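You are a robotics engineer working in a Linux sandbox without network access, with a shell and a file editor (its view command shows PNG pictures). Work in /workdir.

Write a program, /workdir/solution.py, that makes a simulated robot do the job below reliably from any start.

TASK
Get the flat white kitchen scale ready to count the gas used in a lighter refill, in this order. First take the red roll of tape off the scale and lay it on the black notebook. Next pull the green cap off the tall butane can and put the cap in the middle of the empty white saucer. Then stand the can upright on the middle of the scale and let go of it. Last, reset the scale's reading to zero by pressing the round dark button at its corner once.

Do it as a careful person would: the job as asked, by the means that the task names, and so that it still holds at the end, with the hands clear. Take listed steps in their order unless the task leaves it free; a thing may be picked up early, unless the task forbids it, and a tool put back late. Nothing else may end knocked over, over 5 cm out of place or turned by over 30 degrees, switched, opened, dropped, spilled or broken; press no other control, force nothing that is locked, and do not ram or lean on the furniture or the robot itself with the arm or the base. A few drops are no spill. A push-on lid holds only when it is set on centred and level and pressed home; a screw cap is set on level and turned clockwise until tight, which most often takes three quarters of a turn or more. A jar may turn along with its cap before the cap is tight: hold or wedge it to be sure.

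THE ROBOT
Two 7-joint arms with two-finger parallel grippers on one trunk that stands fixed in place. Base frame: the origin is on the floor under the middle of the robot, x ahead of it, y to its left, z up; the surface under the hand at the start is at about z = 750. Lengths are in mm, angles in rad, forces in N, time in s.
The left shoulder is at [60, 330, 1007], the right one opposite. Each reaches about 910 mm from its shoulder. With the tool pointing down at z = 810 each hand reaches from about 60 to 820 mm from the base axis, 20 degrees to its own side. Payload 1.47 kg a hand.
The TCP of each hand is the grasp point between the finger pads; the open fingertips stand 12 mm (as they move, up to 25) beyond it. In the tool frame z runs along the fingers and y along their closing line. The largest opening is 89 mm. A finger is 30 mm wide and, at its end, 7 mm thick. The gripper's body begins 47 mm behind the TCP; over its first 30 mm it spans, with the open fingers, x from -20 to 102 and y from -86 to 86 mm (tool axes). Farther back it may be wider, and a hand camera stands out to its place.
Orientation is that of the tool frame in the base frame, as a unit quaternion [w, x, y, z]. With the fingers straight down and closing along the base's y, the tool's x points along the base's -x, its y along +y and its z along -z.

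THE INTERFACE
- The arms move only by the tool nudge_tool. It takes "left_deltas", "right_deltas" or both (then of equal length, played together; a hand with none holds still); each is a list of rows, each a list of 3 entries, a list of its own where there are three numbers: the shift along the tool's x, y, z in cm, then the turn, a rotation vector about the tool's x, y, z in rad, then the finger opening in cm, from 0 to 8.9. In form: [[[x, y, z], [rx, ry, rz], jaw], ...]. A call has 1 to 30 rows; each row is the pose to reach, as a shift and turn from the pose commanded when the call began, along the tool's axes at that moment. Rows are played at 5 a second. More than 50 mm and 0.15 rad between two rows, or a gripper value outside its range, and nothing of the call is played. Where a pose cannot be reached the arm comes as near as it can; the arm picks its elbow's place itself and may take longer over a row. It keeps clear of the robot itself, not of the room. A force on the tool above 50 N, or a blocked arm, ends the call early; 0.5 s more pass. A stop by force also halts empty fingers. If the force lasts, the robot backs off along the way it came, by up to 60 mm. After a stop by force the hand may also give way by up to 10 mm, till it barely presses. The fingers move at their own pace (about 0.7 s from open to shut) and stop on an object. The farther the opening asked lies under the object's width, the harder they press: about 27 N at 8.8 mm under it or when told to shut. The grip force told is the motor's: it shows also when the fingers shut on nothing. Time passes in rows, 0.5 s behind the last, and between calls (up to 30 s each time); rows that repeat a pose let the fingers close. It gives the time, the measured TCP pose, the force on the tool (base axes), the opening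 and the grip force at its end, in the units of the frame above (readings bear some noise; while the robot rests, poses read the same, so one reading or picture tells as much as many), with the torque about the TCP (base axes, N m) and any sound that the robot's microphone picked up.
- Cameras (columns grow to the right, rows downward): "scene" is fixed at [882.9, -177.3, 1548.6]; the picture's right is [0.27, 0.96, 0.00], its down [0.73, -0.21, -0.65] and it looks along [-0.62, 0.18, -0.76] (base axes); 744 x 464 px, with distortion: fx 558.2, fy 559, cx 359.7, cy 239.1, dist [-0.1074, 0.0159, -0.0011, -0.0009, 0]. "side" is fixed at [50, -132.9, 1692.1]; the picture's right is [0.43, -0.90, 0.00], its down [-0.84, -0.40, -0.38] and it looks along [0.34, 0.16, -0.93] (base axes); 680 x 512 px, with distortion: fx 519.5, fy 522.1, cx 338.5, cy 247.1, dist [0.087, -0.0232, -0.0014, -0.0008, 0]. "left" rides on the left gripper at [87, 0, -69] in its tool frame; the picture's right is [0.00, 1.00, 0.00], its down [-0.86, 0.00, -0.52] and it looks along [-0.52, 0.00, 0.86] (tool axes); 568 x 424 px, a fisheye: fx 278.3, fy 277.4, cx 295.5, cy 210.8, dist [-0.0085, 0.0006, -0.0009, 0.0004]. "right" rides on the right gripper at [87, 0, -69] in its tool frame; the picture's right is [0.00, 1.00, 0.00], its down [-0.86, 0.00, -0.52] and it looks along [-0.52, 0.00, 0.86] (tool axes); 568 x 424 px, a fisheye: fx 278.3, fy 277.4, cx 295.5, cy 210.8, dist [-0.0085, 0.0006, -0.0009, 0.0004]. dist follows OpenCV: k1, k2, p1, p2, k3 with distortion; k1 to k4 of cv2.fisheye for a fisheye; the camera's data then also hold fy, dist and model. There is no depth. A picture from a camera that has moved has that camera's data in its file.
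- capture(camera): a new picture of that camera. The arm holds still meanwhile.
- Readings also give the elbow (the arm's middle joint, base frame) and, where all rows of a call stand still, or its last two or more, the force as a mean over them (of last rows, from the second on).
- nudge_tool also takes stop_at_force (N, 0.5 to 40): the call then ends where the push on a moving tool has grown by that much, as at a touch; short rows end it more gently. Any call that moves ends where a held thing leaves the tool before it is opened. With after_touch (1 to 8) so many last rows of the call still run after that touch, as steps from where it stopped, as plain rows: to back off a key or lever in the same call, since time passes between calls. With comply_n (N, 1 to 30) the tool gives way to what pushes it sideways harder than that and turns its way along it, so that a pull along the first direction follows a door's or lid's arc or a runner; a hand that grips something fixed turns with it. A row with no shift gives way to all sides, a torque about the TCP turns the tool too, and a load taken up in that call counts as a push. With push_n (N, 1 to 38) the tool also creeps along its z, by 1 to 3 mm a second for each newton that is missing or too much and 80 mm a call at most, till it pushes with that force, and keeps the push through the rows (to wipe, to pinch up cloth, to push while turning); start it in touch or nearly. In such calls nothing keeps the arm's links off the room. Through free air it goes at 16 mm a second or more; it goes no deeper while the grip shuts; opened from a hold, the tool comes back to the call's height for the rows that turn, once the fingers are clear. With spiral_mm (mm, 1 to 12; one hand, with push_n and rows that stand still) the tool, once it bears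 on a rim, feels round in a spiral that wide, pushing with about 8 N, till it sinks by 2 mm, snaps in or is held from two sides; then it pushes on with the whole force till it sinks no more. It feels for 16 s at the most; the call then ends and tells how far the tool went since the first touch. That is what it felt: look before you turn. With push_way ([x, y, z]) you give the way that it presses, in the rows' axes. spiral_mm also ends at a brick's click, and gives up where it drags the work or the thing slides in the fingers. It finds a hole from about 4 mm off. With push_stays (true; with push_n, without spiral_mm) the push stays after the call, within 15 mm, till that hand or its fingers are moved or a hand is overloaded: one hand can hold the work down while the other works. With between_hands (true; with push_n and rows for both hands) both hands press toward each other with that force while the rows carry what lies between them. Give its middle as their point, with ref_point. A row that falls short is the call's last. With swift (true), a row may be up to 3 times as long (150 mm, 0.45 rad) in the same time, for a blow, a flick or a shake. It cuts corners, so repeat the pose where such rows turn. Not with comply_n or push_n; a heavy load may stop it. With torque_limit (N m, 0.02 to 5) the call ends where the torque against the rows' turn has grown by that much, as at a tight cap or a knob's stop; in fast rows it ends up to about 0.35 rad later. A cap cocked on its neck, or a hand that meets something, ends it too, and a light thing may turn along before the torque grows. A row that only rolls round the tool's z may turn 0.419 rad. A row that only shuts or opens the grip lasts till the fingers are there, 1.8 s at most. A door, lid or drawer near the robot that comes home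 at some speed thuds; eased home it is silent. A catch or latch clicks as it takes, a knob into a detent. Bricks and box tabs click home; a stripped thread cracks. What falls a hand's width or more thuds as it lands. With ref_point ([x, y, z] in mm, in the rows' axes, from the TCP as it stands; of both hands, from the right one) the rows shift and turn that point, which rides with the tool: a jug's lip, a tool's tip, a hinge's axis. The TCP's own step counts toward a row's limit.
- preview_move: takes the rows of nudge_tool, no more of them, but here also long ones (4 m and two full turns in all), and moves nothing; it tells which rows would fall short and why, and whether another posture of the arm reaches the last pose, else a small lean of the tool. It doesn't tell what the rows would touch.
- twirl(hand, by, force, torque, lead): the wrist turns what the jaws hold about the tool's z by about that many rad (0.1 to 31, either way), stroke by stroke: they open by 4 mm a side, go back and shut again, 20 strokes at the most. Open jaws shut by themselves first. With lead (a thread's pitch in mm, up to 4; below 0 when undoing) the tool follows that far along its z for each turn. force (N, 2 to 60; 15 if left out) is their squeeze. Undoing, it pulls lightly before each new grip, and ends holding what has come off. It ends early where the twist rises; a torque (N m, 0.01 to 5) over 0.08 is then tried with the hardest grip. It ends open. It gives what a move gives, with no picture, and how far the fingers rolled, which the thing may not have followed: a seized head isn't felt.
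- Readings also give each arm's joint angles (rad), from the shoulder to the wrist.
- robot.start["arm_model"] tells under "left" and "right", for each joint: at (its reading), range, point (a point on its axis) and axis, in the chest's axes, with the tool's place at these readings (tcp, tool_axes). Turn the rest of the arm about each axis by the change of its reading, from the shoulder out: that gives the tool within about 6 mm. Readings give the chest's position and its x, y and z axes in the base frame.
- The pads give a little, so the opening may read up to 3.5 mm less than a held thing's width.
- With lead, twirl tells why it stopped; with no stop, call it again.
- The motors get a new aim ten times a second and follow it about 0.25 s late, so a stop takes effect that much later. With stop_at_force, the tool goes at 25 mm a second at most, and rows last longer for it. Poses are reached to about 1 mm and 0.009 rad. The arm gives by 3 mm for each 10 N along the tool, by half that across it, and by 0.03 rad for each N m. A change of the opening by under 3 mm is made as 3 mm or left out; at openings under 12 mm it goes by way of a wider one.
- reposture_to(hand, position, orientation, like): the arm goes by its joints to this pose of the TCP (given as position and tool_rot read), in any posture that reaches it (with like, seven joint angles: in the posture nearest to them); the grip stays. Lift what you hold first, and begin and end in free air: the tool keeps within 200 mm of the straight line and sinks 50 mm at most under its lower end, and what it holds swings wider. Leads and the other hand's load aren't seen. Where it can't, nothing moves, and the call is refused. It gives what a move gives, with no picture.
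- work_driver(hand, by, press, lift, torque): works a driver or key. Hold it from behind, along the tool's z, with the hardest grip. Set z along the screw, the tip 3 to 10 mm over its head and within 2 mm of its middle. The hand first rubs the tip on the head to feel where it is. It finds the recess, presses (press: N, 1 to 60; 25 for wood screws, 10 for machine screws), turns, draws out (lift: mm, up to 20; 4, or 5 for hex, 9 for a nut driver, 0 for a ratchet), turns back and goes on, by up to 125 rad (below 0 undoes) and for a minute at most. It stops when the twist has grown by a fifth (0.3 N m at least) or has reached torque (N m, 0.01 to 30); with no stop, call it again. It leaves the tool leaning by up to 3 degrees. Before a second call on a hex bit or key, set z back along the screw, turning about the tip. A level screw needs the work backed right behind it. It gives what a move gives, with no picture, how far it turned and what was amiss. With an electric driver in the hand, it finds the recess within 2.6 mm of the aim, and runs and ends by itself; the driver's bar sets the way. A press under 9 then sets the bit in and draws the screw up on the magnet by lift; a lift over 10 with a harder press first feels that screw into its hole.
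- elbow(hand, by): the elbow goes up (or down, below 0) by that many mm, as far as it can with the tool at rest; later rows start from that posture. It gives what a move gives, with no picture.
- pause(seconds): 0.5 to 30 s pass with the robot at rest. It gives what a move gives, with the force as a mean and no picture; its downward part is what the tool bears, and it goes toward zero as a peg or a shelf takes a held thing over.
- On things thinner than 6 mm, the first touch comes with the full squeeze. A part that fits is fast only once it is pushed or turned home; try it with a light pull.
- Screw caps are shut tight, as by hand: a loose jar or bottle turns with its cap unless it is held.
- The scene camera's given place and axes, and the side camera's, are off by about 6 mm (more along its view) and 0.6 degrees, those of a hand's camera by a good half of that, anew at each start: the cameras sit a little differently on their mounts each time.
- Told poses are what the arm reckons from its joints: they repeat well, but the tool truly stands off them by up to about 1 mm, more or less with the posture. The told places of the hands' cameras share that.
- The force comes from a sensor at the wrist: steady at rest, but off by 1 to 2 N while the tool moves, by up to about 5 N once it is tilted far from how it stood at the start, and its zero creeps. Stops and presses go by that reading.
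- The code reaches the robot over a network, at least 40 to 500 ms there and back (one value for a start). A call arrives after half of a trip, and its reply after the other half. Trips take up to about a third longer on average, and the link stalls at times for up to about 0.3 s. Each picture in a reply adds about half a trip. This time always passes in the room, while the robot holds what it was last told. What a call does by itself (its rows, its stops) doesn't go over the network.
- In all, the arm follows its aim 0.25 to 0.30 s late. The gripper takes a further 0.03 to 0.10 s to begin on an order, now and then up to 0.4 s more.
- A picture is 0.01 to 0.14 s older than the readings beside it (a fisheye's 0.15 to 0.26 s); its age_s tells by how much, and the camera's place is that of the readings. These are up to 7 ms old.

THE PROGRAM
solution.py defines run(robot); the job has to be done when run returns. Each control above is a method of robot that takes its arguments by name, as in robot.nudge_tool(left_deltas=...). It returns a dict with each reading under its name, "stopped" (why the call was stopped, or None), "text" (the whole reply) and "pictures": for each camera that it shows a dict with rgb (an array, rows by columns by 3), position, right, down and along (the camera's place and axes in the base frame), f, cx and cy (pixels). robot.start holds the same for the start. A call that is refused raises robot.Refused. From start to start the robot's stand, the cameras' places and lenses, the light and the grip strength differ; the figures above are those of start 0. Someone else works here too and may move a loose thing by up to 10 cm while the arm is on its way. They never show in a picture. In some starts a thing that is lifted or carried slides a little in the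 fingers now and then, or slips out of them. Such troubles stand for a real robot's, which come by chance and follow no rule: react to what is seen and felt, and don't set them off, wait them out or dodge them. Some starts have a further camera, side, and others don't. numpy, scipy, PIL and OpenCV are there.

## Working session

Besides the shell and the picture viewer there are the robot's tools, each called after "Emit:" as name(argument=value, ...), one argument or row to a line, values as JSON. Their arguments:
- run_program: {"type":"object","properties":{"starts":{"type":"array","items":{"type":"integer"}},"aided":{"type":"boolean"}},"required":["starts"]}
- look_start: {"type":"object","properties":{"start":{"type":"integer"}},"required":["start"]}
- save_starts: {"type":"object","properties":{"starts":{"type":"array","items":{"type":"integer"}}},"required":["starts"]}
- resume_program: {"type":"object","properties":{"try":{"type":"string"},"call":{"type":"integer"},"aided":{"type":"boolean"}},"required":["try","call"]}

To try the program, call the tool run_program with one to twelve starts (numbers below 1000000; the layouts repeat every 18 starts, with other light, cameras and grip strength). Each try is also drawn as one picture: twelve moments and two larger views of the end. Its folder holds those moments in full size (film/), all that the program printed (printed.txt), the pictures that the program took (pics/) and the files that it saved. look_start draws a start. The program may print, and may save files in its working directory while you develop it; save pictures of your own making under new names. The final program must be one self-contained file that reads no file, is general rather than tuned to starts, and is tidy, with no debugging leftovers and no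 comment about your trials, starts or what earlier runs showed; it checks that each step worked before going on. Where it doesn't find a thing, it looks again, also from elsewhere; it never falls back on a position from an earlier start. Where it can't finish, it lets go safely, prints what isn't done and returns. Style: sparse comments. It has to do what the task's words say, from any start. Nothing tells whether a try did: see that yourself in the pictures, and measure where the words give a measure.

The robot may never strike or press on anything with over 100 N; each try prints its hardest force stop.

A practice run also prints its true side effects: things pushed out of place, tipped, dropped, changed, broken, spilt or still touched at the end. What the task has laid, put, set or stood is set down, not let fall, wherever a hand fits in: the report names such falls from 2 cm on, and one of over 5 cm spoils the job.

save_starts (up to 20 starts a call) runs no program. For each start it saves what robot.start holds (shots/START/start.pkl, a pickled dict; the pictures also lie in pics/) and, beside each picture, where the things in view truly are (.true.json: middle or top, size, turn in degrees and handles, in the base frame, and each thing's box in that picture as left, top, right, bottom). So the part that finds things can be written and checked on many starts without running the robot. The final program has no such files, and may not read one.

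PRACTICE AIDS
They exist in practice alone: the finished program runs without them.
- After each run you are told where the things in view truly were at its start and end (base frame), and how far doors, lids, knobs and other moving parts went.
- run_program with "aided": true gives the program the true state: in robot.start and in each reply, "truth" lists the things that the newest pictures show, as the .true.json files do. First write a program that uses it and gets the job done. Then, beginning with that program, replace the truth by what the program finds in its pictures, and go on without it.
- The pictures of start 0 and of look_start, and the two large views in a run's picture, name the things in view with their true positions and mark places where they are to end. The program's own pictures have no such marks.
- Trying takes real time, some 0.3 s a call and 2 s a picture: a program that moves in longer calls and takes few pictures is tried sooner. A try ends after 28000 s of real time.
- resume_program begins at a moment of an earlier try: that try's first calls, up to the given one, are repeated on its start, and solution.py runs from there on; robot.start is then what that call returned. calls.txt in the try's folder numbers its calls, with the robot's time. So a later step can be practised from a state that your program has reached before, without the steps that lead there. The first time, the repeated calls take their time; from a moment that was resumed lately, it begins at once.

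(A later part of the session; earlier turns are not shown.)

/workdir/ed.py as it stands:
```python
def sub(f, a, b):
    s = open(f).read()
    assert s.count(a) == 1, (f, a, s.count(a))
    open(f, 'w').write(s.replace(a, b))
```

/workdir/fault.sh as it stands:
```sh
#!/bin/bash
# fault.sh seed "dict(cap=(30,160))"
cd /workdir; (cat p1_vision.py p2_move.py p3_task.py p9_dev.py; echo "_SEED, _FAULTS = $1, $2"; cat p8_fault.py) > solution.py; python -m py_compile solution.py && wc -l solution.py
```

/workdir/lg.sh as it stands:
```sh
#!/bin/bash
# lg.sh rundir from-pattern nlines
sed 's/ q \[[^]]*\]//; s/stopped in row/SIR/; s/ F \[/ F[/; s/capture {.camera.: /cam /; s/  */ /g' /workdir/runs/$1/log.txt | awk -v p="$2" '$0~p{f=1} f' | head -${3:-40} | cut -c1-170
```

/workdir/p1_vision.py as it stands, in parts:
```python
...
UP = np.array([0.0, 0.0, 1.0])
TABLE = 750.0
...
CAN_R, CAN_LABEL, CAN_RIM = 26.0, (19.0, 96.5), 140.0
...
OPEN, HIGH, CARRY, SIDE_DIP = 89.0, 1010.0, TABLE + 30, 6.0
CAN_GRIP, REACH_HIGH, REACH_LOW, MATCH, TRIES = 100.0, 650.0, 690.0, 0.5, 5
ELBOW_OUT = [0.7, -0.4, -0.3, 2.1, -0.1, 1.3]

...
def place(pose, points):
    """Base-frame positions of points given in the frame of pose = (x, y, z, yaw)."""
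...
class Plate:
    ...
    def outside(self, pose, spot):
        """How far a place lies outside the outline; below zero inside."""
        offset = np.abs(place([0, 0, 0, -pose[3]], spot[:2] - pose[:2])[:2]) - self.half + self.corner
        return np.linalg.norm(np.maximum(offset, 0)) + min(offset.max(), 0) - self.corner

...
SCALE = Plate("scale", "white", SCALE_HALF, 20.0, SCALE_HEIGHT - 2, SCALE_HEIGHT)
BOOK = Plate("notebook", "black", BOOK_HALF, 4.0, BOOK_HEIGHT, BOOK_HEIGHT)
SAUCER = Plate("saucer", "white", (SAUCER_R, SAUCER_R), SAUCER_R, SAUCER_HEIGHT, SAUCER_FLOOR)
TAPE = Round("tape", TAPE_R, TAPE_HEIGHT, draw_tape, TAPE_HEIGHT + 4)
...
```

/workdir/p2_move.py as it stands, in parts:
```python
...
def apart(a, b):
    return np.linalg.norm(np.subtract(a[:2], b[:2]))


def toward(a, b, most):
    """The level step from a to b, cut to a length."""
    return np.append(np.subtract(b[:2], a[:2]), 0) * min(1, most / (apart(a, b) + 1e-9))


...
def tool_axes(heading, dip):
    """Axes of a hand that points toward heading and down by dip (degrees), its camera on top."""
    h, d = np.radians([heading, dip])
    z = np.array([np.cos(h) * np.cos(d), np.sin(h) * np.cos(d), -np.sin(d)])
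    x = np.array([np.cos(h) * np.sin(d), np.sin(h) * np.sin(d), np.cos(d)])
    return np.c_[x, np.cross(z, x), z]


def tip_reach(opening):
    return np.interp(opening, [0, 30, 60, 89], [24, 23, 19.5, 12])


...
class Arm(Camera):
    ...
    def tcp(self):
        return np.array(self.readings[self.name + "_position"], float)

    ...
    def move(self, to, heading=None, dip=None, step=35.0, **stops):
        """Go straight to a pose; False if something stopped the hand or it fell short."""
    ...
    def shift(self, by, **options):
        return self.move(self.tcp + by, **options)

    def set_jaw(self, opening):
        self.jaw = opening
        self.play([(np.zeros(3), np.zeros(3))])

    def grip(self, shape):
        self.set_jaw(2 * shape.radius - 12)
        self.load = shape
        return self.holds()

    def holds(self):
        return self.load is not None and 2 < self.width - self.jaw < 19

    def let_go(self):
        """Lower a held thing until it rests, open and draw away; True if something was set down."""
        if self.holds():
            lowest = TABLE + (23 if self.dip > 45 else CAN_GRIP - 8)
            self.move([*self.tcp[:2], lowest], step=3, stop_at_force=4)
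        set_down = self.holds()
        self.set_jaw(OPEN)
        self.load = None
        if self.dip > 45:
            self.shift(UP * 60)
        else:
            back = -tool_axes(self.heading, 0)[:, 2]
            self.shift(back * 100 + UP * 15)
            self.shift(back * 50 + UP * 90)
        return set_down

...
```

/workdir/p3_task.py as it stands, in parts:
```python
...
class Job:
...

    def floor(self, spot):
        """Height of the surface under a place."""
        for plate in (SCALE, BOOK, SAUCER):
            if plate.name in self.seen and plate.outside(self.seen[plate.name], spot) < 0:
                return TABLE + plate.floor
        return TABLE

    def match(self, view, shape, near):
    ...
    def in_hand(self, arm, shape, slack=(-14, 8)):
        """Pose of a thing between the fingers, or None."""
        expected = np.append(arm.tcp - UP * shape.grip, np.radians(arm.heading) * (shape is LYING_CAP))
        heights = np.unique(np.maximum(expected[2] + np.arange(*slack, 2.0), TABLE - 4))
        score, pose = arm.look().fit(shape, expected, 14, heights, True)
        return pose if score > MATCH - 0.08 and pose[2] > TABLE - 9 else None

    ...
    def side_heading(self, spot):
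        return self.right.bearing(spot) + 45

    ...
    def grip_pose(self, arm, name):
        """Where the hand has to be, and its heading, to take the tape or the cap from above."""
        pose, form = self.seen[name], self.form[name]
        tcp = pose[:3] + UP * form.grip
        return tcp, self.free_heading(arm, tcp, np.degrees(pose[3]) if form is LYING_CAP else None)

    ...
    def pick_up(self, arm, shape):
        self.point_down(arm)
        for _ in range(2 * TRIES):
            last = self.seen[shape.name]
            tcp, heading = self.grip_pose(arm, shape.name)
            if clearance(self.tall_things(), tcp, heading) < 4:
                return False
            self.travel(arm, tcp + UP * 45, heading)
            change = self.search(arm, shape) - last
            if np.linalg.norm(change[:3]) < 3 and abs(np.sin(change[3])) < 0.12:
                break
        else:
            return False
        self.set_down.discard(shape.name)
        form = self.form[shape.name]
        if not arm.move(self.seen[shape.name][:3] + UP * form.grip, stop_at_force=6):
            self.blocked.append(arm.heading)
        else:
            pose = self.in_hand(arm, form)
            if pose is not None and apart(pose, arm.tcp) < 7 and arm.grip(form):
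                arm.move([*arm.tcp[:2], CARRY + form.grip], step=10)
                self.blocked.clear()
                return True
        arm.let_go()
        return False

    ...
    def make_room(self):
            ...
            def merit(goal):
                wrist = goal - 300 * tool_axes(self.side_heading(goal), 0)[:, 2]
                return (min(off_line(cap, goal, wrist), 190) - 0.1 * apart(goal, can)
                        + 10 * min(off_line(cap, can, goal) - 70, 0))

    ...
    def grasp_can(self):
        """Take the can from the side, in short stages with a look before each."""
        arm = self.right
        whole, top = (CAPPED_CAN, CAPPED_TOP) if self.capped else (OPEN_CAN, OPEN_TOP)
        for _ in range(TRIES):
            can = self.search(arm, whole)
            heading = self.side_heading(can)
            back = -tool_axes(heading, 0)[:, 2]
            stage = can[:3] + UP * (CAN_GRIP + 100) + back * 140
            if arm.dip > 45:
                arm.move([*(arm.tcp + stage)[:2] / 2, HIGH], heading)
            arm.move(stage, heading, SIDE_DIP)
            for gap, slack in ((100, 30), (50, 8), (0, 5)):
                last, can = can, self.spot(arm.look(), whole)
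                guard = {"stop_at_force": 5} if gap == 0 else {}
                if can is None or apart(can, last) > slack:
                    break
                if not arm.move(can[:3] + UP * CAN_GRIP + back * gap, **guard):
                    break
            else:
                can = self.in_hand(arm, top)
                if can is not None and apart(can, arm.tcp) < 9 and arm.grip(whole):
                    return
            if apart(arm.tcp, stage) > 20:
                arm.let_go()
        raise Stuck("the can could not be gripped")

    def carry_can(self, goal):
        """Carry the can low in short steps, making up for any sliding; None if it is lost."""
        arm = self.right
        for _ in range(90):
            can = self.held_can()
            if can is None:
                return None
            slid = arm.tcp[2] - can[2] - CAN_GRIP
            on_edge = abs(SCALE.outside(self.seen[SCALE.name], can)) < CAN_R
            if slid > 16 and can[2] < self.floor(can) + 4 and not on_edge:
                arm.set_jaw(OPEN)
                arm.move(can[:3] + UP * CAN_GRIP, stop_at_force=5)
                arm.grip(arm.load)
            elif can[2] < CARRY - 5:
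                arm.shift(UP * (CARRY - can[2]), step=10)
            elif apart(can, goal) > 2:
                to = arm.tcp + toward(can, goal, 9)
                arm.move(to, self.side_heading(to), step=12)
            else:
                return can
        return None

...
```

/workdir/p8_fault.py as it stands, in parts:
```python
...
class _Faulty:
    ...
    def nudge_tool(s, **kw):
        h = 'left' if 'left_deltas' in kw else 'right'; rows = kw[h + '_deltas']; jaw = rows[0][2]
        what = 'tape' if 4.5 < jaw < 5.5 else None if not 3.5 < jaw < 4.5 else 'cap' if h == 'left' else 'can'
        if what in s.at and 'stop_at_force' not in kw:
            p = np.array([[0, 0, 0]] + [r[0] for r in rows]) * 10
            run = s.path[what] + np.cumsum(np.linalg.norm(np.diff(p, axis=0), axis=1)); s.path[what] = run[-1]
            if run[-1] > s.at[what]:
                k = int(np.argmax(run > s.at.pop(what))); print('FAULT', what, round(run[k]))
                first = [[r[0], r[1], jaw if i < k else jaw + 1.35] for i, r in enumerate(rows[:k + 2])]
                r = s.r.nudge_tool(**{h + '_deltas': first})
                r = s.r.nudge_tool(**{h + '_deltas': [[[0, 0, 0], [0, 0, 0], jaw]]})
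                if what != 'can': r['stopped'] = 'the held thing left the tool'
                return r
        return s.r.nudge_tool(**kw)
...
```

View /workdir/runs/013_start50/film.png

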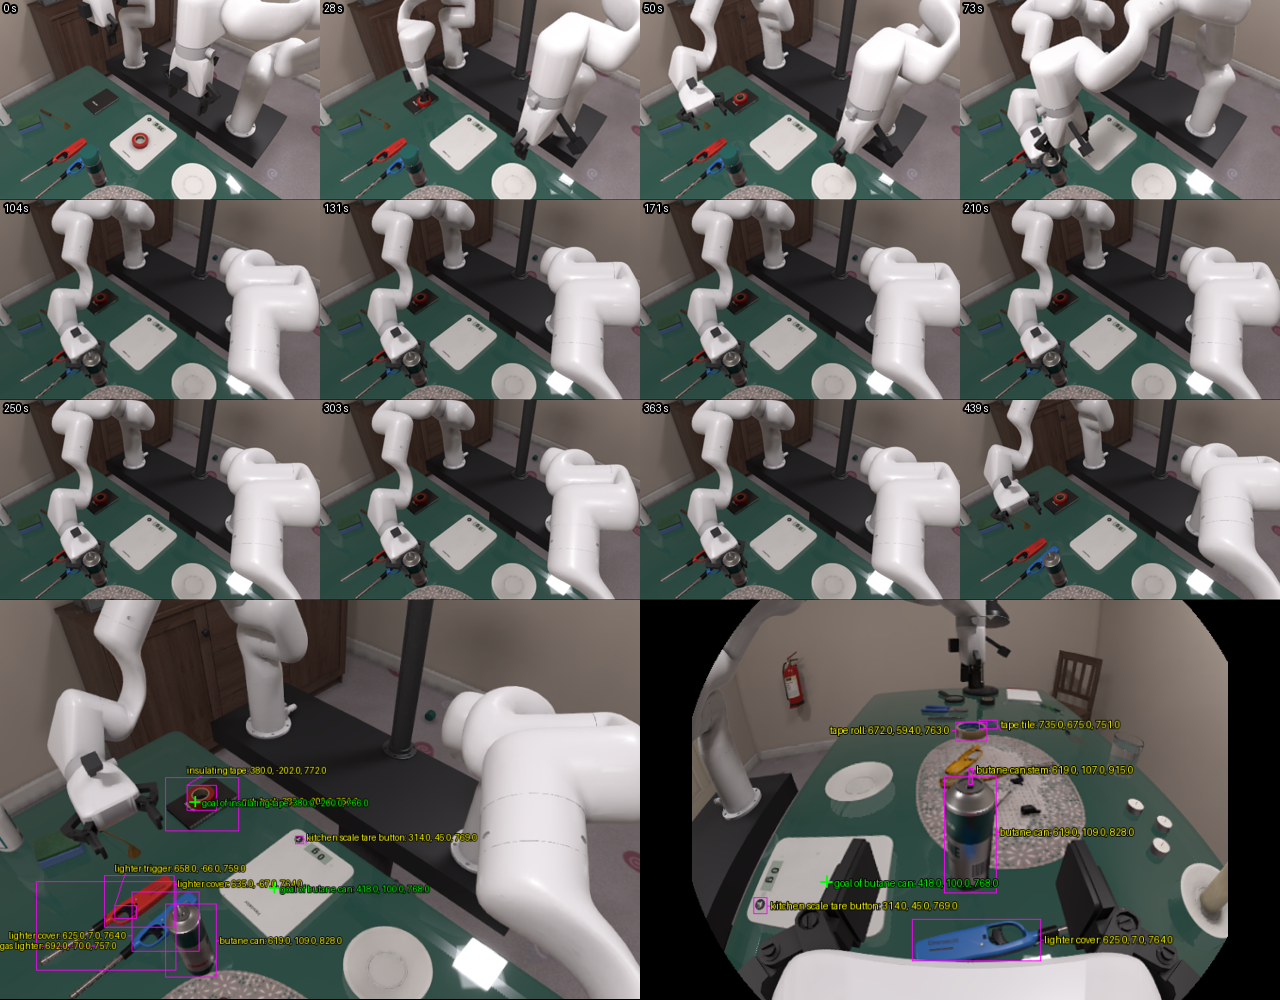

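```bash
cd /workdir && python - <<'E'
from ed import sub
sub('p1_vision.py', '''CAN_GRIP, REACH_HIGH, REACH_LOW, MATCH, TRIES = 100.0, 650.0, 690.0, 0.5, 5
''', '''CAN_GRIP, CAN_DEPTH, REACH_HIGH, REACH_LOW = 100.0, 9.0, 650.0, 690.0
MATCH, TRIES = 0.5, 5
''')
sub('p2_move.py', '''    def holds(self):
''', '''    def seat(self, shape):
        """Where the foot of a held thing should be; from the side it is taken deep, so it can't tip out."""
        return self.tcp - UP * shape.grip - level_way(self.heading) * CAN_DEPTH * (self.dip < 45)

    def holds(self):
''')
sub('p2_move.py', '''def tip_reach(opening):
''', '''def level_way(heading):
    return tool_axes(heading, 0)[:, 2]


def tip_reach(opening):
''')
sub('p2_move.py', '''            back = -tool_axes(self.heading, 0)[:, 2]
            self.shift(back * 100 + UP * 15)
            self.shift(back * 50 + UP * 90)
''', '''            self.shift(UP * 15 - level_way(self.heading) * 105)
            self.shift(UP * 90 - level_way(self.heading) * 55)
''')
f = 'p3_task.py'
sub(f, '''    def floor(self, spot):
        """Height of the surface under a place."""
        for plate in (SCALE, BOOK, SAUCER):
            if plate.name in self.seen and plate.outside(self.seen[plate.name], spot) < 0:
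                return TABLE + plate.floor
        return TABLE
''', '''    def floor(self, spot, margin=0):
        """Height of the surface under a place or, with a margin, of the highest one near it."""
        return TABLE + max((max(plate.floor, plate.height * (margin > 0)) for plate in (SCALE, BOOK, SAUCER)
                            if plate.name in self.seen and plate.outside(self.seen[plate.name], spot) < margin),
                           default=0)
''')
sub(f, "np.append(arm.tcp - UP * shape.grip, np.radians", "np.append(arm.seat(shape), np.radians")
sub(f, '''        tcp = pose[:3] + UP * form.grip
''', '''        tcp = np.append(pose[:2], max(pose[2] + form.grip, self.floor(pose, 25) + 19))
''')
sub(f, '''        if not arm.move(self.seen[shape.name][:3] + UP * form.grip, stop_at_force=6):
            self.blocked.append(arm.heading)
        else:
            pose = self.in_hand(arm, form)
            if pose is not None and apart(pose, arm.tcp) < 7 and arm.grip(form):
''', '''        if not arm.move(self.grip_pose(arm, shape.name)[0], stop_at_force=6):
            self.blocked.append(arm.heading)
        else:
            pose = self.in_hand(arm, form)
            # Tape that leans on an edge doesn't match from so near; the grip itself tells then.
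            if (shape is TAPE if pose is None else apart(pose, arm.tcp) < 7) and arm.grip(form):
''')
sub(f, "wrist = goal - 300 * tool_axes(self.side_heading(goal), 0)[:, 2]", "wrist = goal - 300 * level_way(self.side_heading(goal))")
sub(f, "back = -tool_axes(heading, 0)[:, 2]", "back = -level_way(heading)")
sub(f, "for gap, slack in ((100, 30), (50, 8), (0, 5)):", "for gap, slack in ((100, 30), (50, 8), (-CAN_DEPTH, 5)):")
sub(f, 'if gap == 0 else {}', 'if gap < 0 else {}')
sub(f, "apart(can, arm.tcp) < 9 and arm.grip(whole)", "apart(can, arm.seat(top)) < 9 and arm.grip(whole)")
sub(f, '''            slid = arm.tcp[2] - can[2] - CAN_GRIP
            on_edge = abs(SCALE.outside(self.seen[SCALE.name], can)) < CAN_R
            if slid > 16 and can[2] < self.floor(can) + 4 and not on_edge:
                arm.set_jaw(OPEN)
                arm.move(can[:3] + UP * CAN_GRIP, stop_at_force=5)
                arm.grip(arm.load)
            elif can[2] < CARRY - 5:
                arm.shift(UP * (CARRY - can[2]), step=10)
            elif apart(can, goal) > 2:
                to = arm.tcp + toward(can, goal, 9)
''', '''            slid, level = can[:3] - arm.seat(arm.load), self.floor(can, CAN_R + 16) + 8
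            on_edge = abs(SCALE.outside(self.seen[SCALE.name], can)) < CAN_R
            if np.linalg.norm(slid) > 14 and can[2] < self.floor(can) + 4 and not on_edge:
                arm.set_jaw(OPEN)
                arm.shift(slid, stop_at_force=5)
                arm.grip(arm.load)
            elif can[2] < level - 3:
                arm.shift(UP * (level - can[2]), step=10)
            elif apart(can, goal) > 2:
                to = arm.tcp + toward(can, goal, 10)
''')
sub('p8_fault.py', "first = [[r[0], r[1], jaw if i < k else jaw + 1.35] for i, r in enumerate(rows[:k + 2])]",
    "first = [[r[0], r[1], jaw if i < k else jaw + 1.35] for i, r in enumerate((rows + rows[-1:])[:k + 2])]")
E
./fault.sh 2 "dict(tape=(70,110), can=(5,150))"
```

```text
1032 solution.py
```

Emit:
run_program(
  starts=[55,56,57,58,59,60,61,62],
  aided=true,
)

```text
start 55: the program ran to its end; ended at 148 s after 144 calls; force stops 0; side effects: none; picture: runs/017_start55/film.png
truly, at the start (base frame, mm): insulating tape middle [418.0, 100.0, 777.0], turned -90.0 degrees; notebook middle [380.0, -200.0, 756.0], turned -90.0 degrees; butane can middle [619.0, 108.0, 828.0], turned -90.0 degrees; kitchen scale pan top [418.0, 100.0, 768.0], turned -90.0 degrees; kitchen scale tare button middle [314.0, 45.0, 769.0], slid to -0.0 (shut 0.0, open 2.0); can cap middle [618.0, 107.0, 911.0], turned -90.0 degrees; parts saucer middle [410.0, 350.0, 760.0], turned -90.0 degrees; kitchen scale middle [400.0, 100.0, 759.0], turned -90.0 degrees; lighter cover middle [635.0, -67.0, 764.0], turned -4.0 degrees; lighter cover middle [625.0, 7.0, 764.0], turned 3.0 degrees
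truly, at the end (base frame, mm): insulating tape middle [379.0, -195.0, 772.0], turned -90.0 degrees; notebook middle [380.0, -200.0, 756.0], turned -90.0 degrees; butane can middle [416.0, 102.0, 846.0], turned -68.0 degrees; kitchen scale pan top [418.0, 100.0, 768.0], turned -90.0 degrees; kitchen scale tare button middle [314.0, 45.0, 769.0], slid to -0.0 (shut 0.0, open 2.0); butane can stem middle [416.0, 102.0, 933.0], slid to -0.0 (shut 0.0, open 3.0); kitchen scale middle [400.0, 100.0, 759.0], turned -90.0 degrees; can cap middle [412.0, 351.0, 776.0], turned -90.0 degrees; parts saucer middle [410.0, 350.0, 760.0], turned -90.0 degrees; yellow lighter flame lever middle [643.0, 336.0, 760.0], turned to 0.0 degrees (shut -14.0, open 14.0); yellow lighter gas lever middle [649.0, 351.0, 762.0], slid to -0.0 (shut 0.0, open 4.0); lighter cover middle [648.0, 434.0, 755.0], turned 58.0 degrees; lighter cover middle [625.0, 7.0, 764.0], turned 3.0 degrees; gas lighter middle [713.0, 367.0, 758.0], turned 12.0 degrees; gas hose middle [680.0, 360.0, 757.0]; ignition wire middle [686.0, 365.0, 761.0]
truly, parts that move: kitchen scale tare button slides from 0 (shut) to 2 (open) mm: -0 at the start, -0 to -0 on the way, -0 at the end; blue lighter flame lever turns from -14 (shut) to 14 (open) degrees: 0 at the start, 0 to 0 on the way, 0 at the end; yellow lighter flame lever turns from -14 (shut) to 14 (open) degrees: 0 at the start, 0 to 0 on the way, 0 at the end; yellow lighter gas lever slides from 0 (shut) to 4 (open) mm: -0 at the start, -0 to -0 on the way, -0 at the end; butane can stem slides from 0 (shut) to 3 (open) mm: -0 at the start, -0 to -0 on the way, -0 at the end
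FAULT tape 81
FAULT can 68
Done: the scale bears the open can and reads zero.

start 56: the program ran to its end; ended at 186 s after 142 calls; force stops 0; side effects: none; picture: runs/017_start56/film.png
truly, at the start (base frame, mm): insulating tape middle [418.0, 50.0, 777.0], turned -90.0 degrees; notebook middle [380.0, -250.0, 756.0], turned -90.0 degrees; butane can middle [619.0, 58.0, 828.0], turned -90.0 degrees; kitchen scale pan top [418.0, 50.0, 768.0], turned -90.0 degrees; kitchen scale tare button middle [314.0, -5.0, 769.0], slid to -0.0 (shut 0.0, open 2.0); can cap middle [618.0, 57.0, 911.0], turned -90.0 degrees; kitchen scale middle [400.0, 50.0, 759.0], turned -90.0 degrees; lighter cover middle [635.0, -117.0, 764.0], turned -4.0 degrees; lighter cover middle [625.0, -43.0, 764.0], turned 3.0 degrees; gas lighter middle [681.0, -40.0, 757.0], turned 3.0 degrees; gas lighter middle [692.0, -120.0, 757.0], turned -4.0 degrees; lighter trigger middle [658.0, -116.0, 759.0], turned -90.0 degrees; lighter trigger middle [648.0, -39.0, 759.0], turned -90.0 degrees; parts saucer middle [410.0, 300.0, 760.0], turned -90.0 degrees; lighter collar middle [697.0, -46.0, 759.0], turned 5.0 degrees; candle snuffer middle [586.0, -317.0, 766.0], turned -78.0 degrees
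truly, at the end (base frame, mm): insulating tape middle [379.0, -252.0, 772.0], turned -108.0 degrees; notebook middle [380.0, -250.0, 756.0], turned -90.0 degrees; butane can middle [416.0, 46.0, 846.0], turned -77.0 degrees; kitchen scale pan top [418.0, 50.0, 768.0], turned -90.0 degrees; kitchen scale tare button middle [314.0, -5.0, 769.0], slid to -0.0 (shut 0.0, open 2.0); butane can stem middle [416.0, 46.0, 933.0], slid to -0.0 (shut 0.0, open 3.0); kitchen scale middle [400.0, 50.0, 759.0], turned -90.0 degrees; can cap middle [411.0, 299.0, 776.0], turned -90.0 degrees; parts saucer middle [410.0, 300.0, 760.0], turned -90.0 degrees; yellow lighter flame lever middle [643.0, 286.0, 760.0], turned to 0.0 degrees (shut -14.0, open 14.0); yellow lighter gas lever middle [649.0, 301.0, 762.0], slid to -0.0 (shut 0.0, open 4.0); lighter cover middle [648.0, 384.0, 755.0], turned 58.0 degrees; nozzle insulator middle [637.0, 245.0, 754.0], turned -62.0 degrees; lighter cover middle [625.0, -43.0, 764.0], turned 3.0 degrees; gas lighter middle [712.0, 317.0, 758.0], turned 12.0 degrees; gas hose middle [680.0, 310.0, 757.0]
truly, parts that move: kitchen scale tare button slides from 0 (shut) to 2 (open) mm: -0 at the start, -0 to -0 on the way, -0 at the end; yellow lighter flame lever turns from -14 (shut) to 14 (open) degrees: 0 at the start, 0 to 0 on the way, 0 at the end; yellow lighter gas lever slides from 0 (shut) to 4 (open) mm: -0 at the start, -0 to -0 on the way, -0 at the end; blue lighter flame lever turns from -14 (shut) to 14 (open) degrees: 0 at the start, 0 to 0 on the way, 0 at the end; butane can stem slides from 0 (shut) to 3 (open) mm: -0 at the start, -0 to -0 on the way, -0 at the end
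FAULT tape 105
FAULT can 48
Done: the scale bears the open can and reads zero.

start 57: the program ran to its end; ended at 156 s after 158 calls; force stops 0; side effects: none; picture: runs/017_start57/film.png
truly, at the start (base frame, mm): insulating tape middle [418.0, 0.0, 777.0], turned -90.0 degrees; notebook middle [380.0, -300.0, 756.0], turned -90.0 degrees; butane can middle [619.0, 8.0, 828.0], turned -90.0 degrees; kitchen scale pan top [418.0, 0.0, 768.0], turned -90.0 degrees; kitchen scale tare button middle [314.0, -55.0, 769.0], slid to -0.0 (shut 0.0, open 2.0); can cap middle [618.0, 7.0, 911.0], turned -90.0 degrees; lighter cover middle [635.0, -167.0, 764.0], turned -4.0 degrees; parts saucer middle [410.0, 250.0, 760.0], turned -90.0 degrees; candle snuffer middle [586.0, -367.0, 766.0], turned -78.0 degrees; lighter cover middle [625.0, -93.0, 764.0], turned 3.0 degrees; gas lighter middle [692.0, -170.0, 757.0], turned -4.0 degrees; lighter trigger middle [658.0, -166.0, 759.0], turned -90.0 degrees; kitchen scale middle [400.0, 0.0, 759.0], turned -90.0 degrees; gas lighter middle [681.0, -90.0, 757.0], turned 3.0 degrees; lighter trigger middle [648.0, -89.0, 759.0], turned -90.0 degrees; spray bottle trigger middle [747.0, -501.0, 975.0], turned to -0.0 degrees (shut 0.0, open 20.0)
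truly, at the end (base frame, mm): insulating tape middle [379.0, -297.0, 772.0], turned -93.0 degrees; notebook middle [380.0, -300.0, 756.0], turned -90.0 degrees; butane can middle [424.0, -4.0, 846.0], turned -83.0 degrees; kitchen scale pan top [418.0, 0.0, 768.0], turned -90.0 degrees; kitchen scale tare button middle [314.0, -55.0, 769.0], slid to -0.0 (shut 0.0, open 2.0); butane can stem middle [424.0, -4.0, 933.0], slid to -0.0 (shut 0.0, open 3.0); kitchen scale middle [400.0, 0.0, 759.0], turned -90.0 degrees; can cap middle [409.0, 250.0, 776.0], turned -90.0 degrees; parts saucer middle [410.0, 250.0, 760.0], turned -90.0 degrees; yellow lighter flame lever middle [643.0, 236.0, 760.0], turned to 0.0 degrees (shut -14.0, open 14.0); yellow lighter gas lever middle [649.0, 251.0, 762.0], slid to -0.0 (shut 0.0, open 4.0); lighter cover middle [648.0, 334.0, 755.0], turned 58.0 degrees; nozzle insulator middle [637.0, 195.0, 754.0], turned -62.0 degrees; lighter cover middle [625.0, -93.0, 764.0], turned 3.0 degrees; gas lighter middle [712.0, 267.0, 758.0], turned 12.0 degrees; gas hose middle [680.0, 260.0, 757.0]
truly, parts that move: kitchen scale tare button slides from 0 (shut) to 2 (open) mm: -0 at the start, -0 to -0 on the way, -0 at the end; spray bottle trigger turns from 0 (shut) to 20 (open) degrees: -0 at the start, -0 to -0 on the way, -0 at the end; yellow lighter flame lever turns from -14 (shut) to 14 (open) degrees: 0 at the start, 0 to 0 on the way, 0 at the end; blue lighter flame lever turns from -14 (shut) to 14 (open) degrees: 0 at the start, 0 to 0 on the way, 0 at the end; yellow lighter gas lever slides from 0 (shut) to 4 (open) mm: -0 at the start, -0 to -0 on the way, -0 at the end; butane can stem slides from 0 (shut) to 3 (open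) mm: -0 at the start, -0 to -0 on the way, -0 at the end
FAULT tape 105
FAULT can 67
Done: the scale bears the open can and reads zero.

start 58: the program ran to its end; ended at 155 s after 145 calls; force stops 0; side effects: none; picture: runs/017_start58/film.png
truly, at the start (base frame, mm): insulating tape middle [418.0, 100.0, 777.0], turned -90.0 degrees; notebook middle [380.0, -200.0, 756.0], turned -90.0 degrees; butane can middle [619.0, 108.0, 828.0], turned -90.0 degrees; kitchen scale pan top [418.0, 100.0, 768.0], turned -90.0 degrees; kitchen scale tare button middle [314.0, 45.0, 769.0], slid to -0.0 (shut 0.0, open 2.0); can cap middle [618.0, 107.0, 911.0], turned -90.0 degrees; kitchen scale middle [400.0, 100.0, 759.0], turned -90.0 degrees; parts saucer middle [410.0, 350.0, 760.0], turned -90.0 degrees; lighter cover middle [625.0, 7.0, 764.0], turned 3.0 degrees; lighter cover middle [635.0, -67.0, 764.0], turned -4.0 degrees; gas lighter middle [681.0, 10.0, 757.0], turned 3.0 degrees; gas lighter middle [692.0, -70.0, 757.0], turned -4.0 degrees; lighter trigger middle [648.0, 11.0, 759.0], turned -90.0 degrees; lighter trigger middle [658.0, -66.0, 759.0], turned -90.0 degrees; candle snuffer middle [586.0, -267.0, 766.0], turned -78.0 degrees; lighter collar middle [697.0, 4.0, 759.0], turned 5.0 degrees
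truly, at the end (base frame, mm): insulating tape middle [379.0, -203.0, 772.0], turned -91.0 degrees; notebook middle [380.0, -200.0, 756.0], turned -90.0 degrees; butane can middle [416.0, 104.0, 846.0], turned -77.0 degrees; kitchen scale pan top [418.0, 100.0, 768.0], turned -90.0 degrees; kitchen scale tare button middle [314.0, 45.0, 769.0], slid to -0.0 (shut 0.0, open 2.0); butane can stem middle [416.0, 104.0, 933.0], slid to -0.0 (shut 0.0, open 3.0); kitchen scale middle [400.0, 100.0, 759.0], turned -90.0 degrees; can cap middle [410.0, 350.0, 776.0], turned -90.0 degrees; parts saucer middle [410.0, 350.0, 760.0], turned -90.0 degrees; yellow lighter flame lever middle [643.0, 336.0, 760.0], turned to 0.0 degrees (shut -14.0, open 14.0); yellow lighter gas lever middle [649.0, 351.0, 762.0], slid to -0.0 (shut 0.0, open 4.0); lighter cover middle [648.0, 434.0, 755.0], turned 58.0 degrees; lighter cover middle [625.0, 7.0, 764.0], turned 3.0 degrees; gas lighter middle [713.0, 367.0, 758.0], turned 12.0 degrees; gas hose middle [680.0, 360.0, 757.0]; ignition wire middle [686.0, 365.0, 761.0]
truly, parts that move: kitchen scale tare button slides from 0 (shut) to 2 (open) mm: -0 at the start, -0 to -0 on the way, -0 at the end; yellow lighter flame lever turns from -14 (shut) to 14 (open) degrees: 0 at the start, 0 to 0 on the way, 0 at the end; yellow lighter gas lever slides from 0 (shut) to 4 (open) mm: -0 at the start, -0 to -0 on the way, -0 at the end; blue lighter flame lever turns from -14 (shut) to 14 (open) degrees: 0 at the start, 0 to 0 on the way, 0 at the end; butane can stem slides from 0 (shut) to 3 (open) mm: -0 at the start, -0 to -0 on the way, -0 at the end
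FAULT tape 105
FAULT can 126
Done: the scale bears the open can and reads zero.

start 59: the program ran to its end; ended at 146 s after 147 calls; force stops 0; side effects: none; picture: runs/017_start59/film.png
truly, at the start (base frame, mm): insulating tape middle [418.0, 50.0, 777.0], turned -90.0 degrees; notebook middle [380.0, -250.0, 756.0], turned -90.0 degrees; butane can middle [619.0, 58.0, 828.0], turned -90.0 degrees; kitchen scale pan top [418.0, 50.0, 768.0], turned -90.0 degrees; kitchen scale tare button middle [314.0, -5.0, 769.0], slid to -0.0 (shut 0.0, open 2.0); parts saucer middle [410.0, 300.0, 760.0], turned -90.0 degrees; can cap middle [618.0, 57.0, 911.0], turned -90.0 degrees; kitchen scale middle [400.0, 50.0, 759.0], turned -90.0 degrees; lighter cover middle [625.0, -43.0, 764.0], turned 3.0 degrees; nozzle insulator middle [637.0, 245.0, 754.0], turned -62.0 degrees; yellow lighter flame lever middle [643.0, 286.0, 760.0], turned to 0.0 degrees (shut -14.0, open 14.0); lighter cover middle [635.0, -117.0, 764.0], turned -4.0 degrees; yellow lighter gas lever middle [649.0, 301.0, 762.0], slid to -0.0 (shut 0.0, open 4.0); small screwdriver middle [675.0, 193.0, 758.0], turned 51.0 degrees; yellow lighter igniter button middle [658.0, 313.0, 760.0], slid to -0.0 (shut 0.0, open 4.0); gas lighter middle [681.0, -40.0, 757.0], turned 3.0 degrees
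truly, at the end (base frame, mm): insulating tape middle [382.0, -252.0, 772.0], turned -89.0 degrees; notebook middle [380.0, -250.0, 756.0], turned -90.0 degrees; butane can middle [420.0, 52.0, 846.0], turned -79.0 degrees; kitchen scale pan top [418.0, 50.0, 768.0], turned -90.0 degrees; kitchen scale tare button middle [314.0, -5.0, 769.0], slid to -0.0 (shut 0.0, open 2.0); butane can stem middle [420.0, 52.0, 933.0], slid to -0.0 (shut 0.0, open 3.0); kitchen scale middle [400.0, 50.0, 759.0], turned -90.0 degrees; can cap middle [411.0, 300.0, 776.0], turned -85.0 degrees; parts saucer middle [410.0, 300.0, 760.0], turned -90.0 degrees; yellow lighter flame lever middle [643.0, 286.0, 760.0], turned to 0.0 degrees (shut -14.0, open 14.0); yellow lighter gas lever middle [649.0, 301.0, 762.0], slid to -0.0 (shut 0.0, open 4.0); lighter cover middle [648.0, 384.0, 755.0], turned 58.0 degrees; yellow lighter igniter button middle [658.0, 313.0, 760.0], slid to -0.0 (shut 0.0, open 4.0); nozzle insulator middle [637.0, 245.0, 754.0], turned -62.0 degrees; lighter cover middle [625.0, -43.0, 764.0], turned 3.0 degrees; gas lighter middle [712.0, 317.0, 758.0], turned 12.0 degrees
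truly, parts that move: kitchen scale tare button slides from 0 (shut) to 2 (open) mm: -0 at the start, -0 to -0 on the way, -0 at the end; yellow lighter flame lever turns from -14 (shut) to 14 (open) degrees: 0 at the start, 0 to 0 on the way, 0 at the end; yellow lighter gas lever slides from 0 (shut) to 4 (open) mm: -0 at the start, -0 to -0 on the way, -0 at the end; yellow lighter igniter button slides from 0 (shut) to 4 (open) mm: -0 at the start, -0 to -0 on the way, -0 at the end; blue lighter flame lever turns from -14 (shut) to 14 (open) degrees: 0 at the start, 0 to 0 on the way, 0 at the end; butane can stem slides from 0 (shut) to 3 (open) mm: -0 at the start, -0 to -0 on the way, -0 at the end
FAULT tape 129
FAULT can 119
Done: the scale bears the open can and reads zero.

start 60: the program ran to its end; ended at 157 s after 137 calls; force stops 0; side effects: none; picture: runs/017_start60/film.png
truly, at the start (base frame, mm): insulating tape middle [418.0, 0.0, 777.0], turned -90.0 degrees; notebook middle [380.0, -300.0, 756.0], turned -90.0 degrees; butane can middle [619.0, 8.0, 828.0], turned -90.0 degrees; kitchen scale pan top [418.0, 0.0, 768.0], turned -90.0 degrees; kitchen scale tare button middle [314.0, -55.0, 769.0], slid to -0.0 (shut 0.0, open 2.0); can cap middle [618.0, 7.0, 911.0], turned -90.0 degrees; kitchen scale middle [400.0, 0.0, 759.0], turned -90.0 degrees; lighter cover middle [635.0, -167.0, 764.0], turned -4.0 degrees; lighter cover middle [625.0, -93.0, 764.0], turned 3.0 degrees; gas lighter middle [692.0, -170.0, 757.0], turned -4.0 degrees; lighter trigger middle [658.0, -166.0, 759.0], turned -90.0 degrees; gas lighter middle [681.0, -90.0, 757.0], turned 3.0 degrees; lighter trigger middle [648.0, -89.0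, 759.0], turned -90.0 degrees; parts saucer middle [410.0, 250.0, 760.0], turned -90.0 degrees; candle snuffer middle [586.0, -367.0, 766.0], turned -78.0 degrees; lighter collar middle [706.0, -178.0, 759.0], turned -2.0 degrees
truly, at the end (base frame, mm): insulating tape middle [380.0, -302.0, 772.0], turned -99.0 degrees; notebook middle [380.0, -300.0, 756.0], turned -90.0 degrees; butane can middle [422.0, 1.0, 846.0], turned -83.0 degrees; kitchen scale pan top [418.0, 0.0, 768.0], turned -90.0 degrees; kitchen scale tare button middle [314.0, -55.0, 769.0], slid to -0.0 (shut 0.0, open 2.0); butane can stem middle [422.0, 1.0, 933.0], slid to -0.0 (shut 0.0, open 3.0); kitchen scale middle [400.0, 0.0, 759.0], turned -90.0 degrees; can cap middle [408.0, 249.0, 776.0], turned -90.0 degrees; parts saucer middle [410.0, 250.0, 760.0], turned -90.0 degrees; yellow lighter flame lever middle [643.0, 236.0, 760.0], turned to 0.0 degrees (shut -14.0, open 14.0); yellow lighter gas lever middle [649.0, 251.0, 762.0], slid to -0.0 (shut 0.0, open 4.0); lighter cover middle [648.0, 334.0, 755.0], turned 58.0 degrees; lighter cover middle [625.0, -93.0, 764.0], turned 3.0 degrees; gas lighter middle [712.0, 267.0, 758.0], turned 12.0 degrees; gas hose middle [680.0, 260.0, 757.0]; ignition wire middle [686.0, 265.0, 761.0]
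truly, parts that move: kitchen scale tare button slides from 0 (shut) to 2 (open) mm: -0 at the start, -0 to -0 on the way, -0 at the end; blue lighter flame lever turns from -14 (shut) to 14 (open) degrees: 0 at the start, 0 to 0 on the way, 0 at the end; yellow lighter flame lever turns from -14 (shut) to 14 (open) degrees: 0 at the start, 0 to 0 on the way, 0 at the end; yellow lighter gas lever slides from 0 (shut) to 4 (open) mm: -0 at the start, -0 to -0 on the way, -0 at the end; butane can stem slides from 0 (shut) to 3 (open) mm: -0 at the start, -0 to -0 on the way, -0 at the end
FAULT tape 105
FAULT can 147
Done: the scale bears the open can and reads zero.

start 61: the program ran to its end; ended at 182 s after 143 calls; force stops 0; side effects: none; picture: runs/017_start61/film.png
truly, at the start (base frame, mm): insulating tape middle [418.0, 100.0, 777.0], turned -90.0 degrees; notebook middle [380.0, -200.0, 756.0], turned -90.0 degrees; butane can middle [619.0, 108.0, 828.0], turned -90.0 degrees; kitchen scale pan top [418.0, 100.0, 768.0], turned -90.0 degrees; kitchen scale tare button middle [314.0, 45.0, 769.0], slid to -0.0 (shut 0.0, open 2.0); can cap middle [618.0, 107.0, 911.0], turned -90.0 degrees; kitchen scale middle [400.0, 100.0, 759.0], turned -90.0 degrees; parts saucer middle [410.0, 350.0, 760.0], turned -90.0 degrees; lighter cover middle [635.0, -67.0, 764.0], turned -4.0 degrees; lighter cover middle [625.0, 7.0, 764.0], turned 3.0 degrees; gas lighter middle [692.0, -70.0, 757.0], turned -4.0 degrees; gas lighter middle [681.0, 10.0, 757.0], turned 3.0 degrees; lighter trigger middle [658.0, -66.0, 759.0], turned -90.0 degrees; lighter trigger middle [648.0, 11.0, 759.0], turned -90.0 degrees; candle snuffer middle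 [586.0, -267.0, 766.0], turned -78.0 degrees; yellow lighter gas lever middle [649.0, 351.0, 762.0], slid to -0.0 (shut 0.0, open 4.0)
truly, at the end (base frame, mm): insulating tape middle [381.0, -202.0, 772.0], turned -73.0 degrees; notebook middle [380.0, -200.0, 756.0], turned -90.0 degrees; butane can middle [415.0, 99.0, 846.0], turned -62.0 degrees; kitchen scale pan top [418.0, 100.0, 768.0], turned -90.0 degrees; kitchen scale tare button middle [314.0, 45.0, 769.0], slid to -0.0 (shut 0.0, open 2.0); butane can stem middle [415.0, 99.0, 933.0], slid to -0.0 (shut 0.0, open 3.0); kitchen scale middle [400.0, 100.0, 759.0], turned -90.0 degrees; can cap middle [410.0, 350.0, 776.0], turned -90.0 degrees; parts saucer middle [410.0, 350.0, 760.0], turned -90.0 degrees; yellow lighter flame lever middle [643.0, 336.0, 760.0], turned to 0.0 degrees (shut -14.0, open 14.0); yellow lighter gas lever middle [649.0, 351.0, 762.0], slid to -0.0 (shut 0.0, open 4.0); lighter cover middle [648.0, 434.0, 755.0], turned 58.0 degrees; lighter cover middle [625.0, 7.0, 764.0], turned 3.0 degrees; gas lighter middle [713.0, 367.0, 758.0], turned 12.0 degrees; gas hose middle [680.0, 360.0, 757.0]; ignition wire middle [686.0, 365.0, 761.0]
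truly, parts that move: kitchen scale tare button slides from 0 (shut) to 2 (open) mm: -0 at the start, -0 to -0 on the way, -0 at the end; yellow lighter gas lever slides from 0 (shut) to 4 (open) mm: -0 at the start, -0 to -0 on the way, -0 at the end; blue lighter flame lever turns from -14 (shut) to 14 (open) degrees: 0 at the start, 0 to 0 on the way, 0 at the end; yellow lighter flame lever turns from -14 (shut) to 14 (open) degrees: 0 at the start, 0 to 0 on the way, 0 at the end; butane can stem slides from 0 (shut) to 3 (open) mm: -0 at the start, -0 to -0 on the way, -0 at the end
FAULT tape 105
FAULT can 87
Done: the scale bears the open can and reads zero.

start 62: the program ran to its end; ended at 139 s after 139 calls; force stops 0; side effects: none; picture: runs/017_start62/film.png
truly, at the start (base frame, mm): insulating tape middle [418.0, 50.0, 777.0], turned -90.0 degrees; notebook middle [380.0, -250.0, 756.0], turned -90.0 degrees; butane can middle [619.0, 58.0, 828.0], turned -90.0 degrees; kitchen scale pan top [418.0, 50.0, 768.0], turned -90.0 degrees; kitchen scale tare button middle [314.0, -5.0, 769.0], slid to -0.0 (shut 0.0, open 2.0); can cap middle [618.0, 57.0, 911.0], turned -90.0 degrees; parts saucer middle [410.0, 300.0, 760.0], turned -90.0 degrees; kitchen scale middle [400.0, 50.0, 759.0], turned -90.0 degrees; small screwdriver middle [675.0, 193.0, 758.0], turned 51.0 degrees; yellow lighter gas lever middle [649.0, 301.0, 762.0], slid to -0.0 (shut 0.0, open 4.0); gas lighter middle [713.0, 317.0, 758.0], turned 12.0 degrees; gas hose middle [680.0, 310.0, 757.0]; lighter cover middle [648.0, 384.0, 755.0], turned 58.0 degrees; ignition wire middle [686.0, 315.0, 761.0]; lighter cover middle [635.0, -117.0, 764.0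], turned -4.0 degrees; lighter cover middle [625.0, -43.0, 764.0], turned 3.0 degrees
truly, at the end (base frame, mm): insulating tape middle [379.0, -251.0, 772.0], turned -104.0 degrees; notebook middle [380.0, -250.0, 756.0], turned -90.0 degrees; butane can middle [415.0, 54.0, 846.0], turned -75.0 degrees; kitchen scale pan top [418.0, 50.0, 768.0], turned -90.0 degrees; kitchen scale tare button middle [314.0, -5.0, 769.0], slid to -0.0 (shut 0.0, open 2.0); butane can stem middle [415.0, 54.0, 933.0], slid to -0.0 (shut 0.0, open 3.0); kitchen scale middle [400.0, 50.0, 759.0], turned -90.0 degrees; can cap middle [412.0, 299.0, 776.0], turned -90.0 degrees; parts saucer middle [410.0, 300.0, 760.0], turned -90.0 degrees; yellow lighter flame lever middle [643.0, 286.0, 760.0], turned to 0.0 degrees (shut -14.0, open 14.0); yellow lighter gas lever middle [649.0, 301.0, 762.0], slid to -0.0 (shut 0.0, open 4.0); lighter cover middle [648.0, 384.0, 755.0], turned 58.0 degrees; lighter cover middle [625.0, -43.0, 764.0], turned 3.0 degrees; gas lighter middle [713.0, 317.0, 758.0], turned 12.0 degrees; gas hose middle [680.0, 310.0, 757.0]; ignition wire middle [686.0, 315.0, 761.0]
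truly, parts that move: kitchen scale tare button slides from 0 (shut) to 2 (open) mm: -0 at the start, -0 to -0 on the way, -0 at the end; yellow lighter gas lever slides from 0 (shut) to 4 (open) mm: -0 at the start, -0 to -0 on the way, -0 at the end; blue lighter flame lever turns from -14 (shut) to 14 (open) degrees: 0 at the start, 0 to 0 on the way, 0 at the end; yellow lighter flame lever turns from -14 (shut) to 14 (open) degrees: 0 at the start, 0 to 0 on the way, 0 at the end; butane can stem slides from 0 (shut) to 3 (open) mm: -0 at the start, -0 to -0 on the way, -0 at the end
FAULT tape 105
FAULT can 47
Done: the scale bears the open can and reads zero.
```

```bash
cd /workdir; for s in 55 56 57 58 59 60 61 62; do echo "$s: tape tilts $(grep 'TRUE insulating' runs/017_start$s/log.txt | awk -F'] ' '{split($2,a," "); printf "%s ", a[2]}') | picks $(grep -c '== pick_up' runs/017_start$s/log.txt) | can tilts $(grep 'TRUE butane' runs/017_start$s/log.txt | awk -F'] ' '{split($2,a," "); if (a[2]>2) printf "%s ", a[2]}') | can scores $(awk '/== grasp_can/{f=1} f&&/fit can/{print $3}' runs/017_start$s/log.txt | sort -n | head -4 | tr '\n' ' ')"; done; ./lg.sh 017_start56 "== grasp_can" 45 | grep -v "cam '"; ls runs/017_start56/film
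```

```text
55: tape tilts 0 1 21 21 21 21 21 0  | picks 2 | can tilts  | can scores 0.02 0.07 0.10 0.12 
56: tape tilts 0 0 1 0 0  | picks 2 | can tilts  | can scores 0.04 0.05 0.06 0.10 
57: tape tilts 0 17 18 18 18 0  | picks 2 | can tilts  | can scores 0.01 0.05 0.13 0.16 
58: tape tilts 0 0 0 1 1 0 1  | picks 2 | can tilts  | can scores 0.02 0.04 0.15 0.16 
59: tape tilts 0 0 0 1 1 1 0  | picks 2 | can tilts  | can scores 0.02 0.02 0.12 0.13 
60: tape tilts 1 0 0 0 0  | picks 2 | can tilts  | can scores 0.02 0.04 0.14 0.14 
61: tape tilts 1 0 0 0 0 0  | picks 2 | can tilts  | can scores 0.02 0.05 0.12 0.12 
62: tape tilts 1 0 0 0 0  | picks 2 | can tilts  | can scores 0.02 0.04 0.10 0.10 
== grasp_can
== search right can
 fit can 0.06 [ 596. -110. 731.9] 
 fit can 0.05 [ 580.6 -111.3 750. ] 
 fit can 0.13 [ 246.6 -470.6 765.2] 
 fit can 0.04 [ 237. -488.8 750. ] 
 fit can 0.11 [470.9 -69.7 744.5] 
 fit can 0.10 [470.7 -60.7 750. ] 
 fit can 0.11 [470.2 -69. 745. ] 
 fit can 0.10 [470.2 -60.4 750. ] 
 fit can 0.57 [612.7 31.7 756.4] 
 fit can 0.56 [611.3 22.7 750. ] 
#36 t=59.8 right 5 rows jaw 89 -> [ 479.3 -182.2 1010.2] F[0. 0.2 0.1] w 88.3 0.0 
#37 t=63.3 right 13 rows jaw 89 -> [ 582.4 -115.4 951.1] F[-0.7 -2.1 -1.9] w 88.3 0.0 
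 fit can 0.72 [618.6 59.1 749.4] 
 fit can 0.72 [618.2 58.1 750. ] 
== search right can
 fit can 0.72 [619.5 60. 749.2] 
 fit can 0.72 [619.1 58.6 750. ] 
#40 t=66.1 right 2 rows jaw 89 -> [594.4 -78.3 949.3] F[-0.4 -2.5 -1.7] w 88.3 0.1 
 fit can 0.73 [619.4 58.9 749.1] 
 fit can 0.72 [619. 57.7 750. ] 
#42 t=68.6 right 4 rows jaw 89 -> [601.4 -40.8 849.8] F[-0.3 -2.7 -1.8] w 88.3 0.1 
 fit can 0.70 [619.3 57.3 750.9] 
 fit can 0.65 [619.6 58.5 750. ] 
#44 t=70.6 right 2 rows jaw 89 -> [610.5 9.6 850.1] F[-0.3 -2.7 -2. ] w 88.3 0.2 
 fit can 0.73 [619.4 57. 750.8] 
 fit can 0.67 [619.5 57.8 750. ] 
#46 t=74.9 right 2 rows jaw 89 {'stop_at_force': 5} -> [620.4 66.8 849.8] F[-0.6 -2.8 -2. ] w 88.3 0.1 
 fit can 0.71 [619.5 56.2 750.5] 
#48 t=76.9 right 1 rows jaw 40 -> [620.7 66.3 850.1] F[-0.3 -2.5 -2.1] w 51.1 27.8 
 fit can 0.69 [620.1 56.2 750.7] 
#50 t=80.4 left 10 rows jaw 89 -> [620.8 56.2 989.4] F[0.3 0.4 0.5] w 88.7 0.0 
#51 t=81.6 left 1 rows jaw 89 -> [620. 56.8 963.1] F[-0.1 0.4 -0.1] w 88.7 0.0 
#52 t=84.1 left 2 rows jaw 89 {'stop_at_force': 6} -> [619.9 56.2 922.7] F[0.3 0.2 0.3] w 88.7 0.0 
00_0s.png
01_21s.png
02_34s.png
03_53s.png
04_63s.png
05_80s.png
06_92s.png
07_112s.png
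08_126s.png
09_149s.png
10_165s.png
11_186s.png
```

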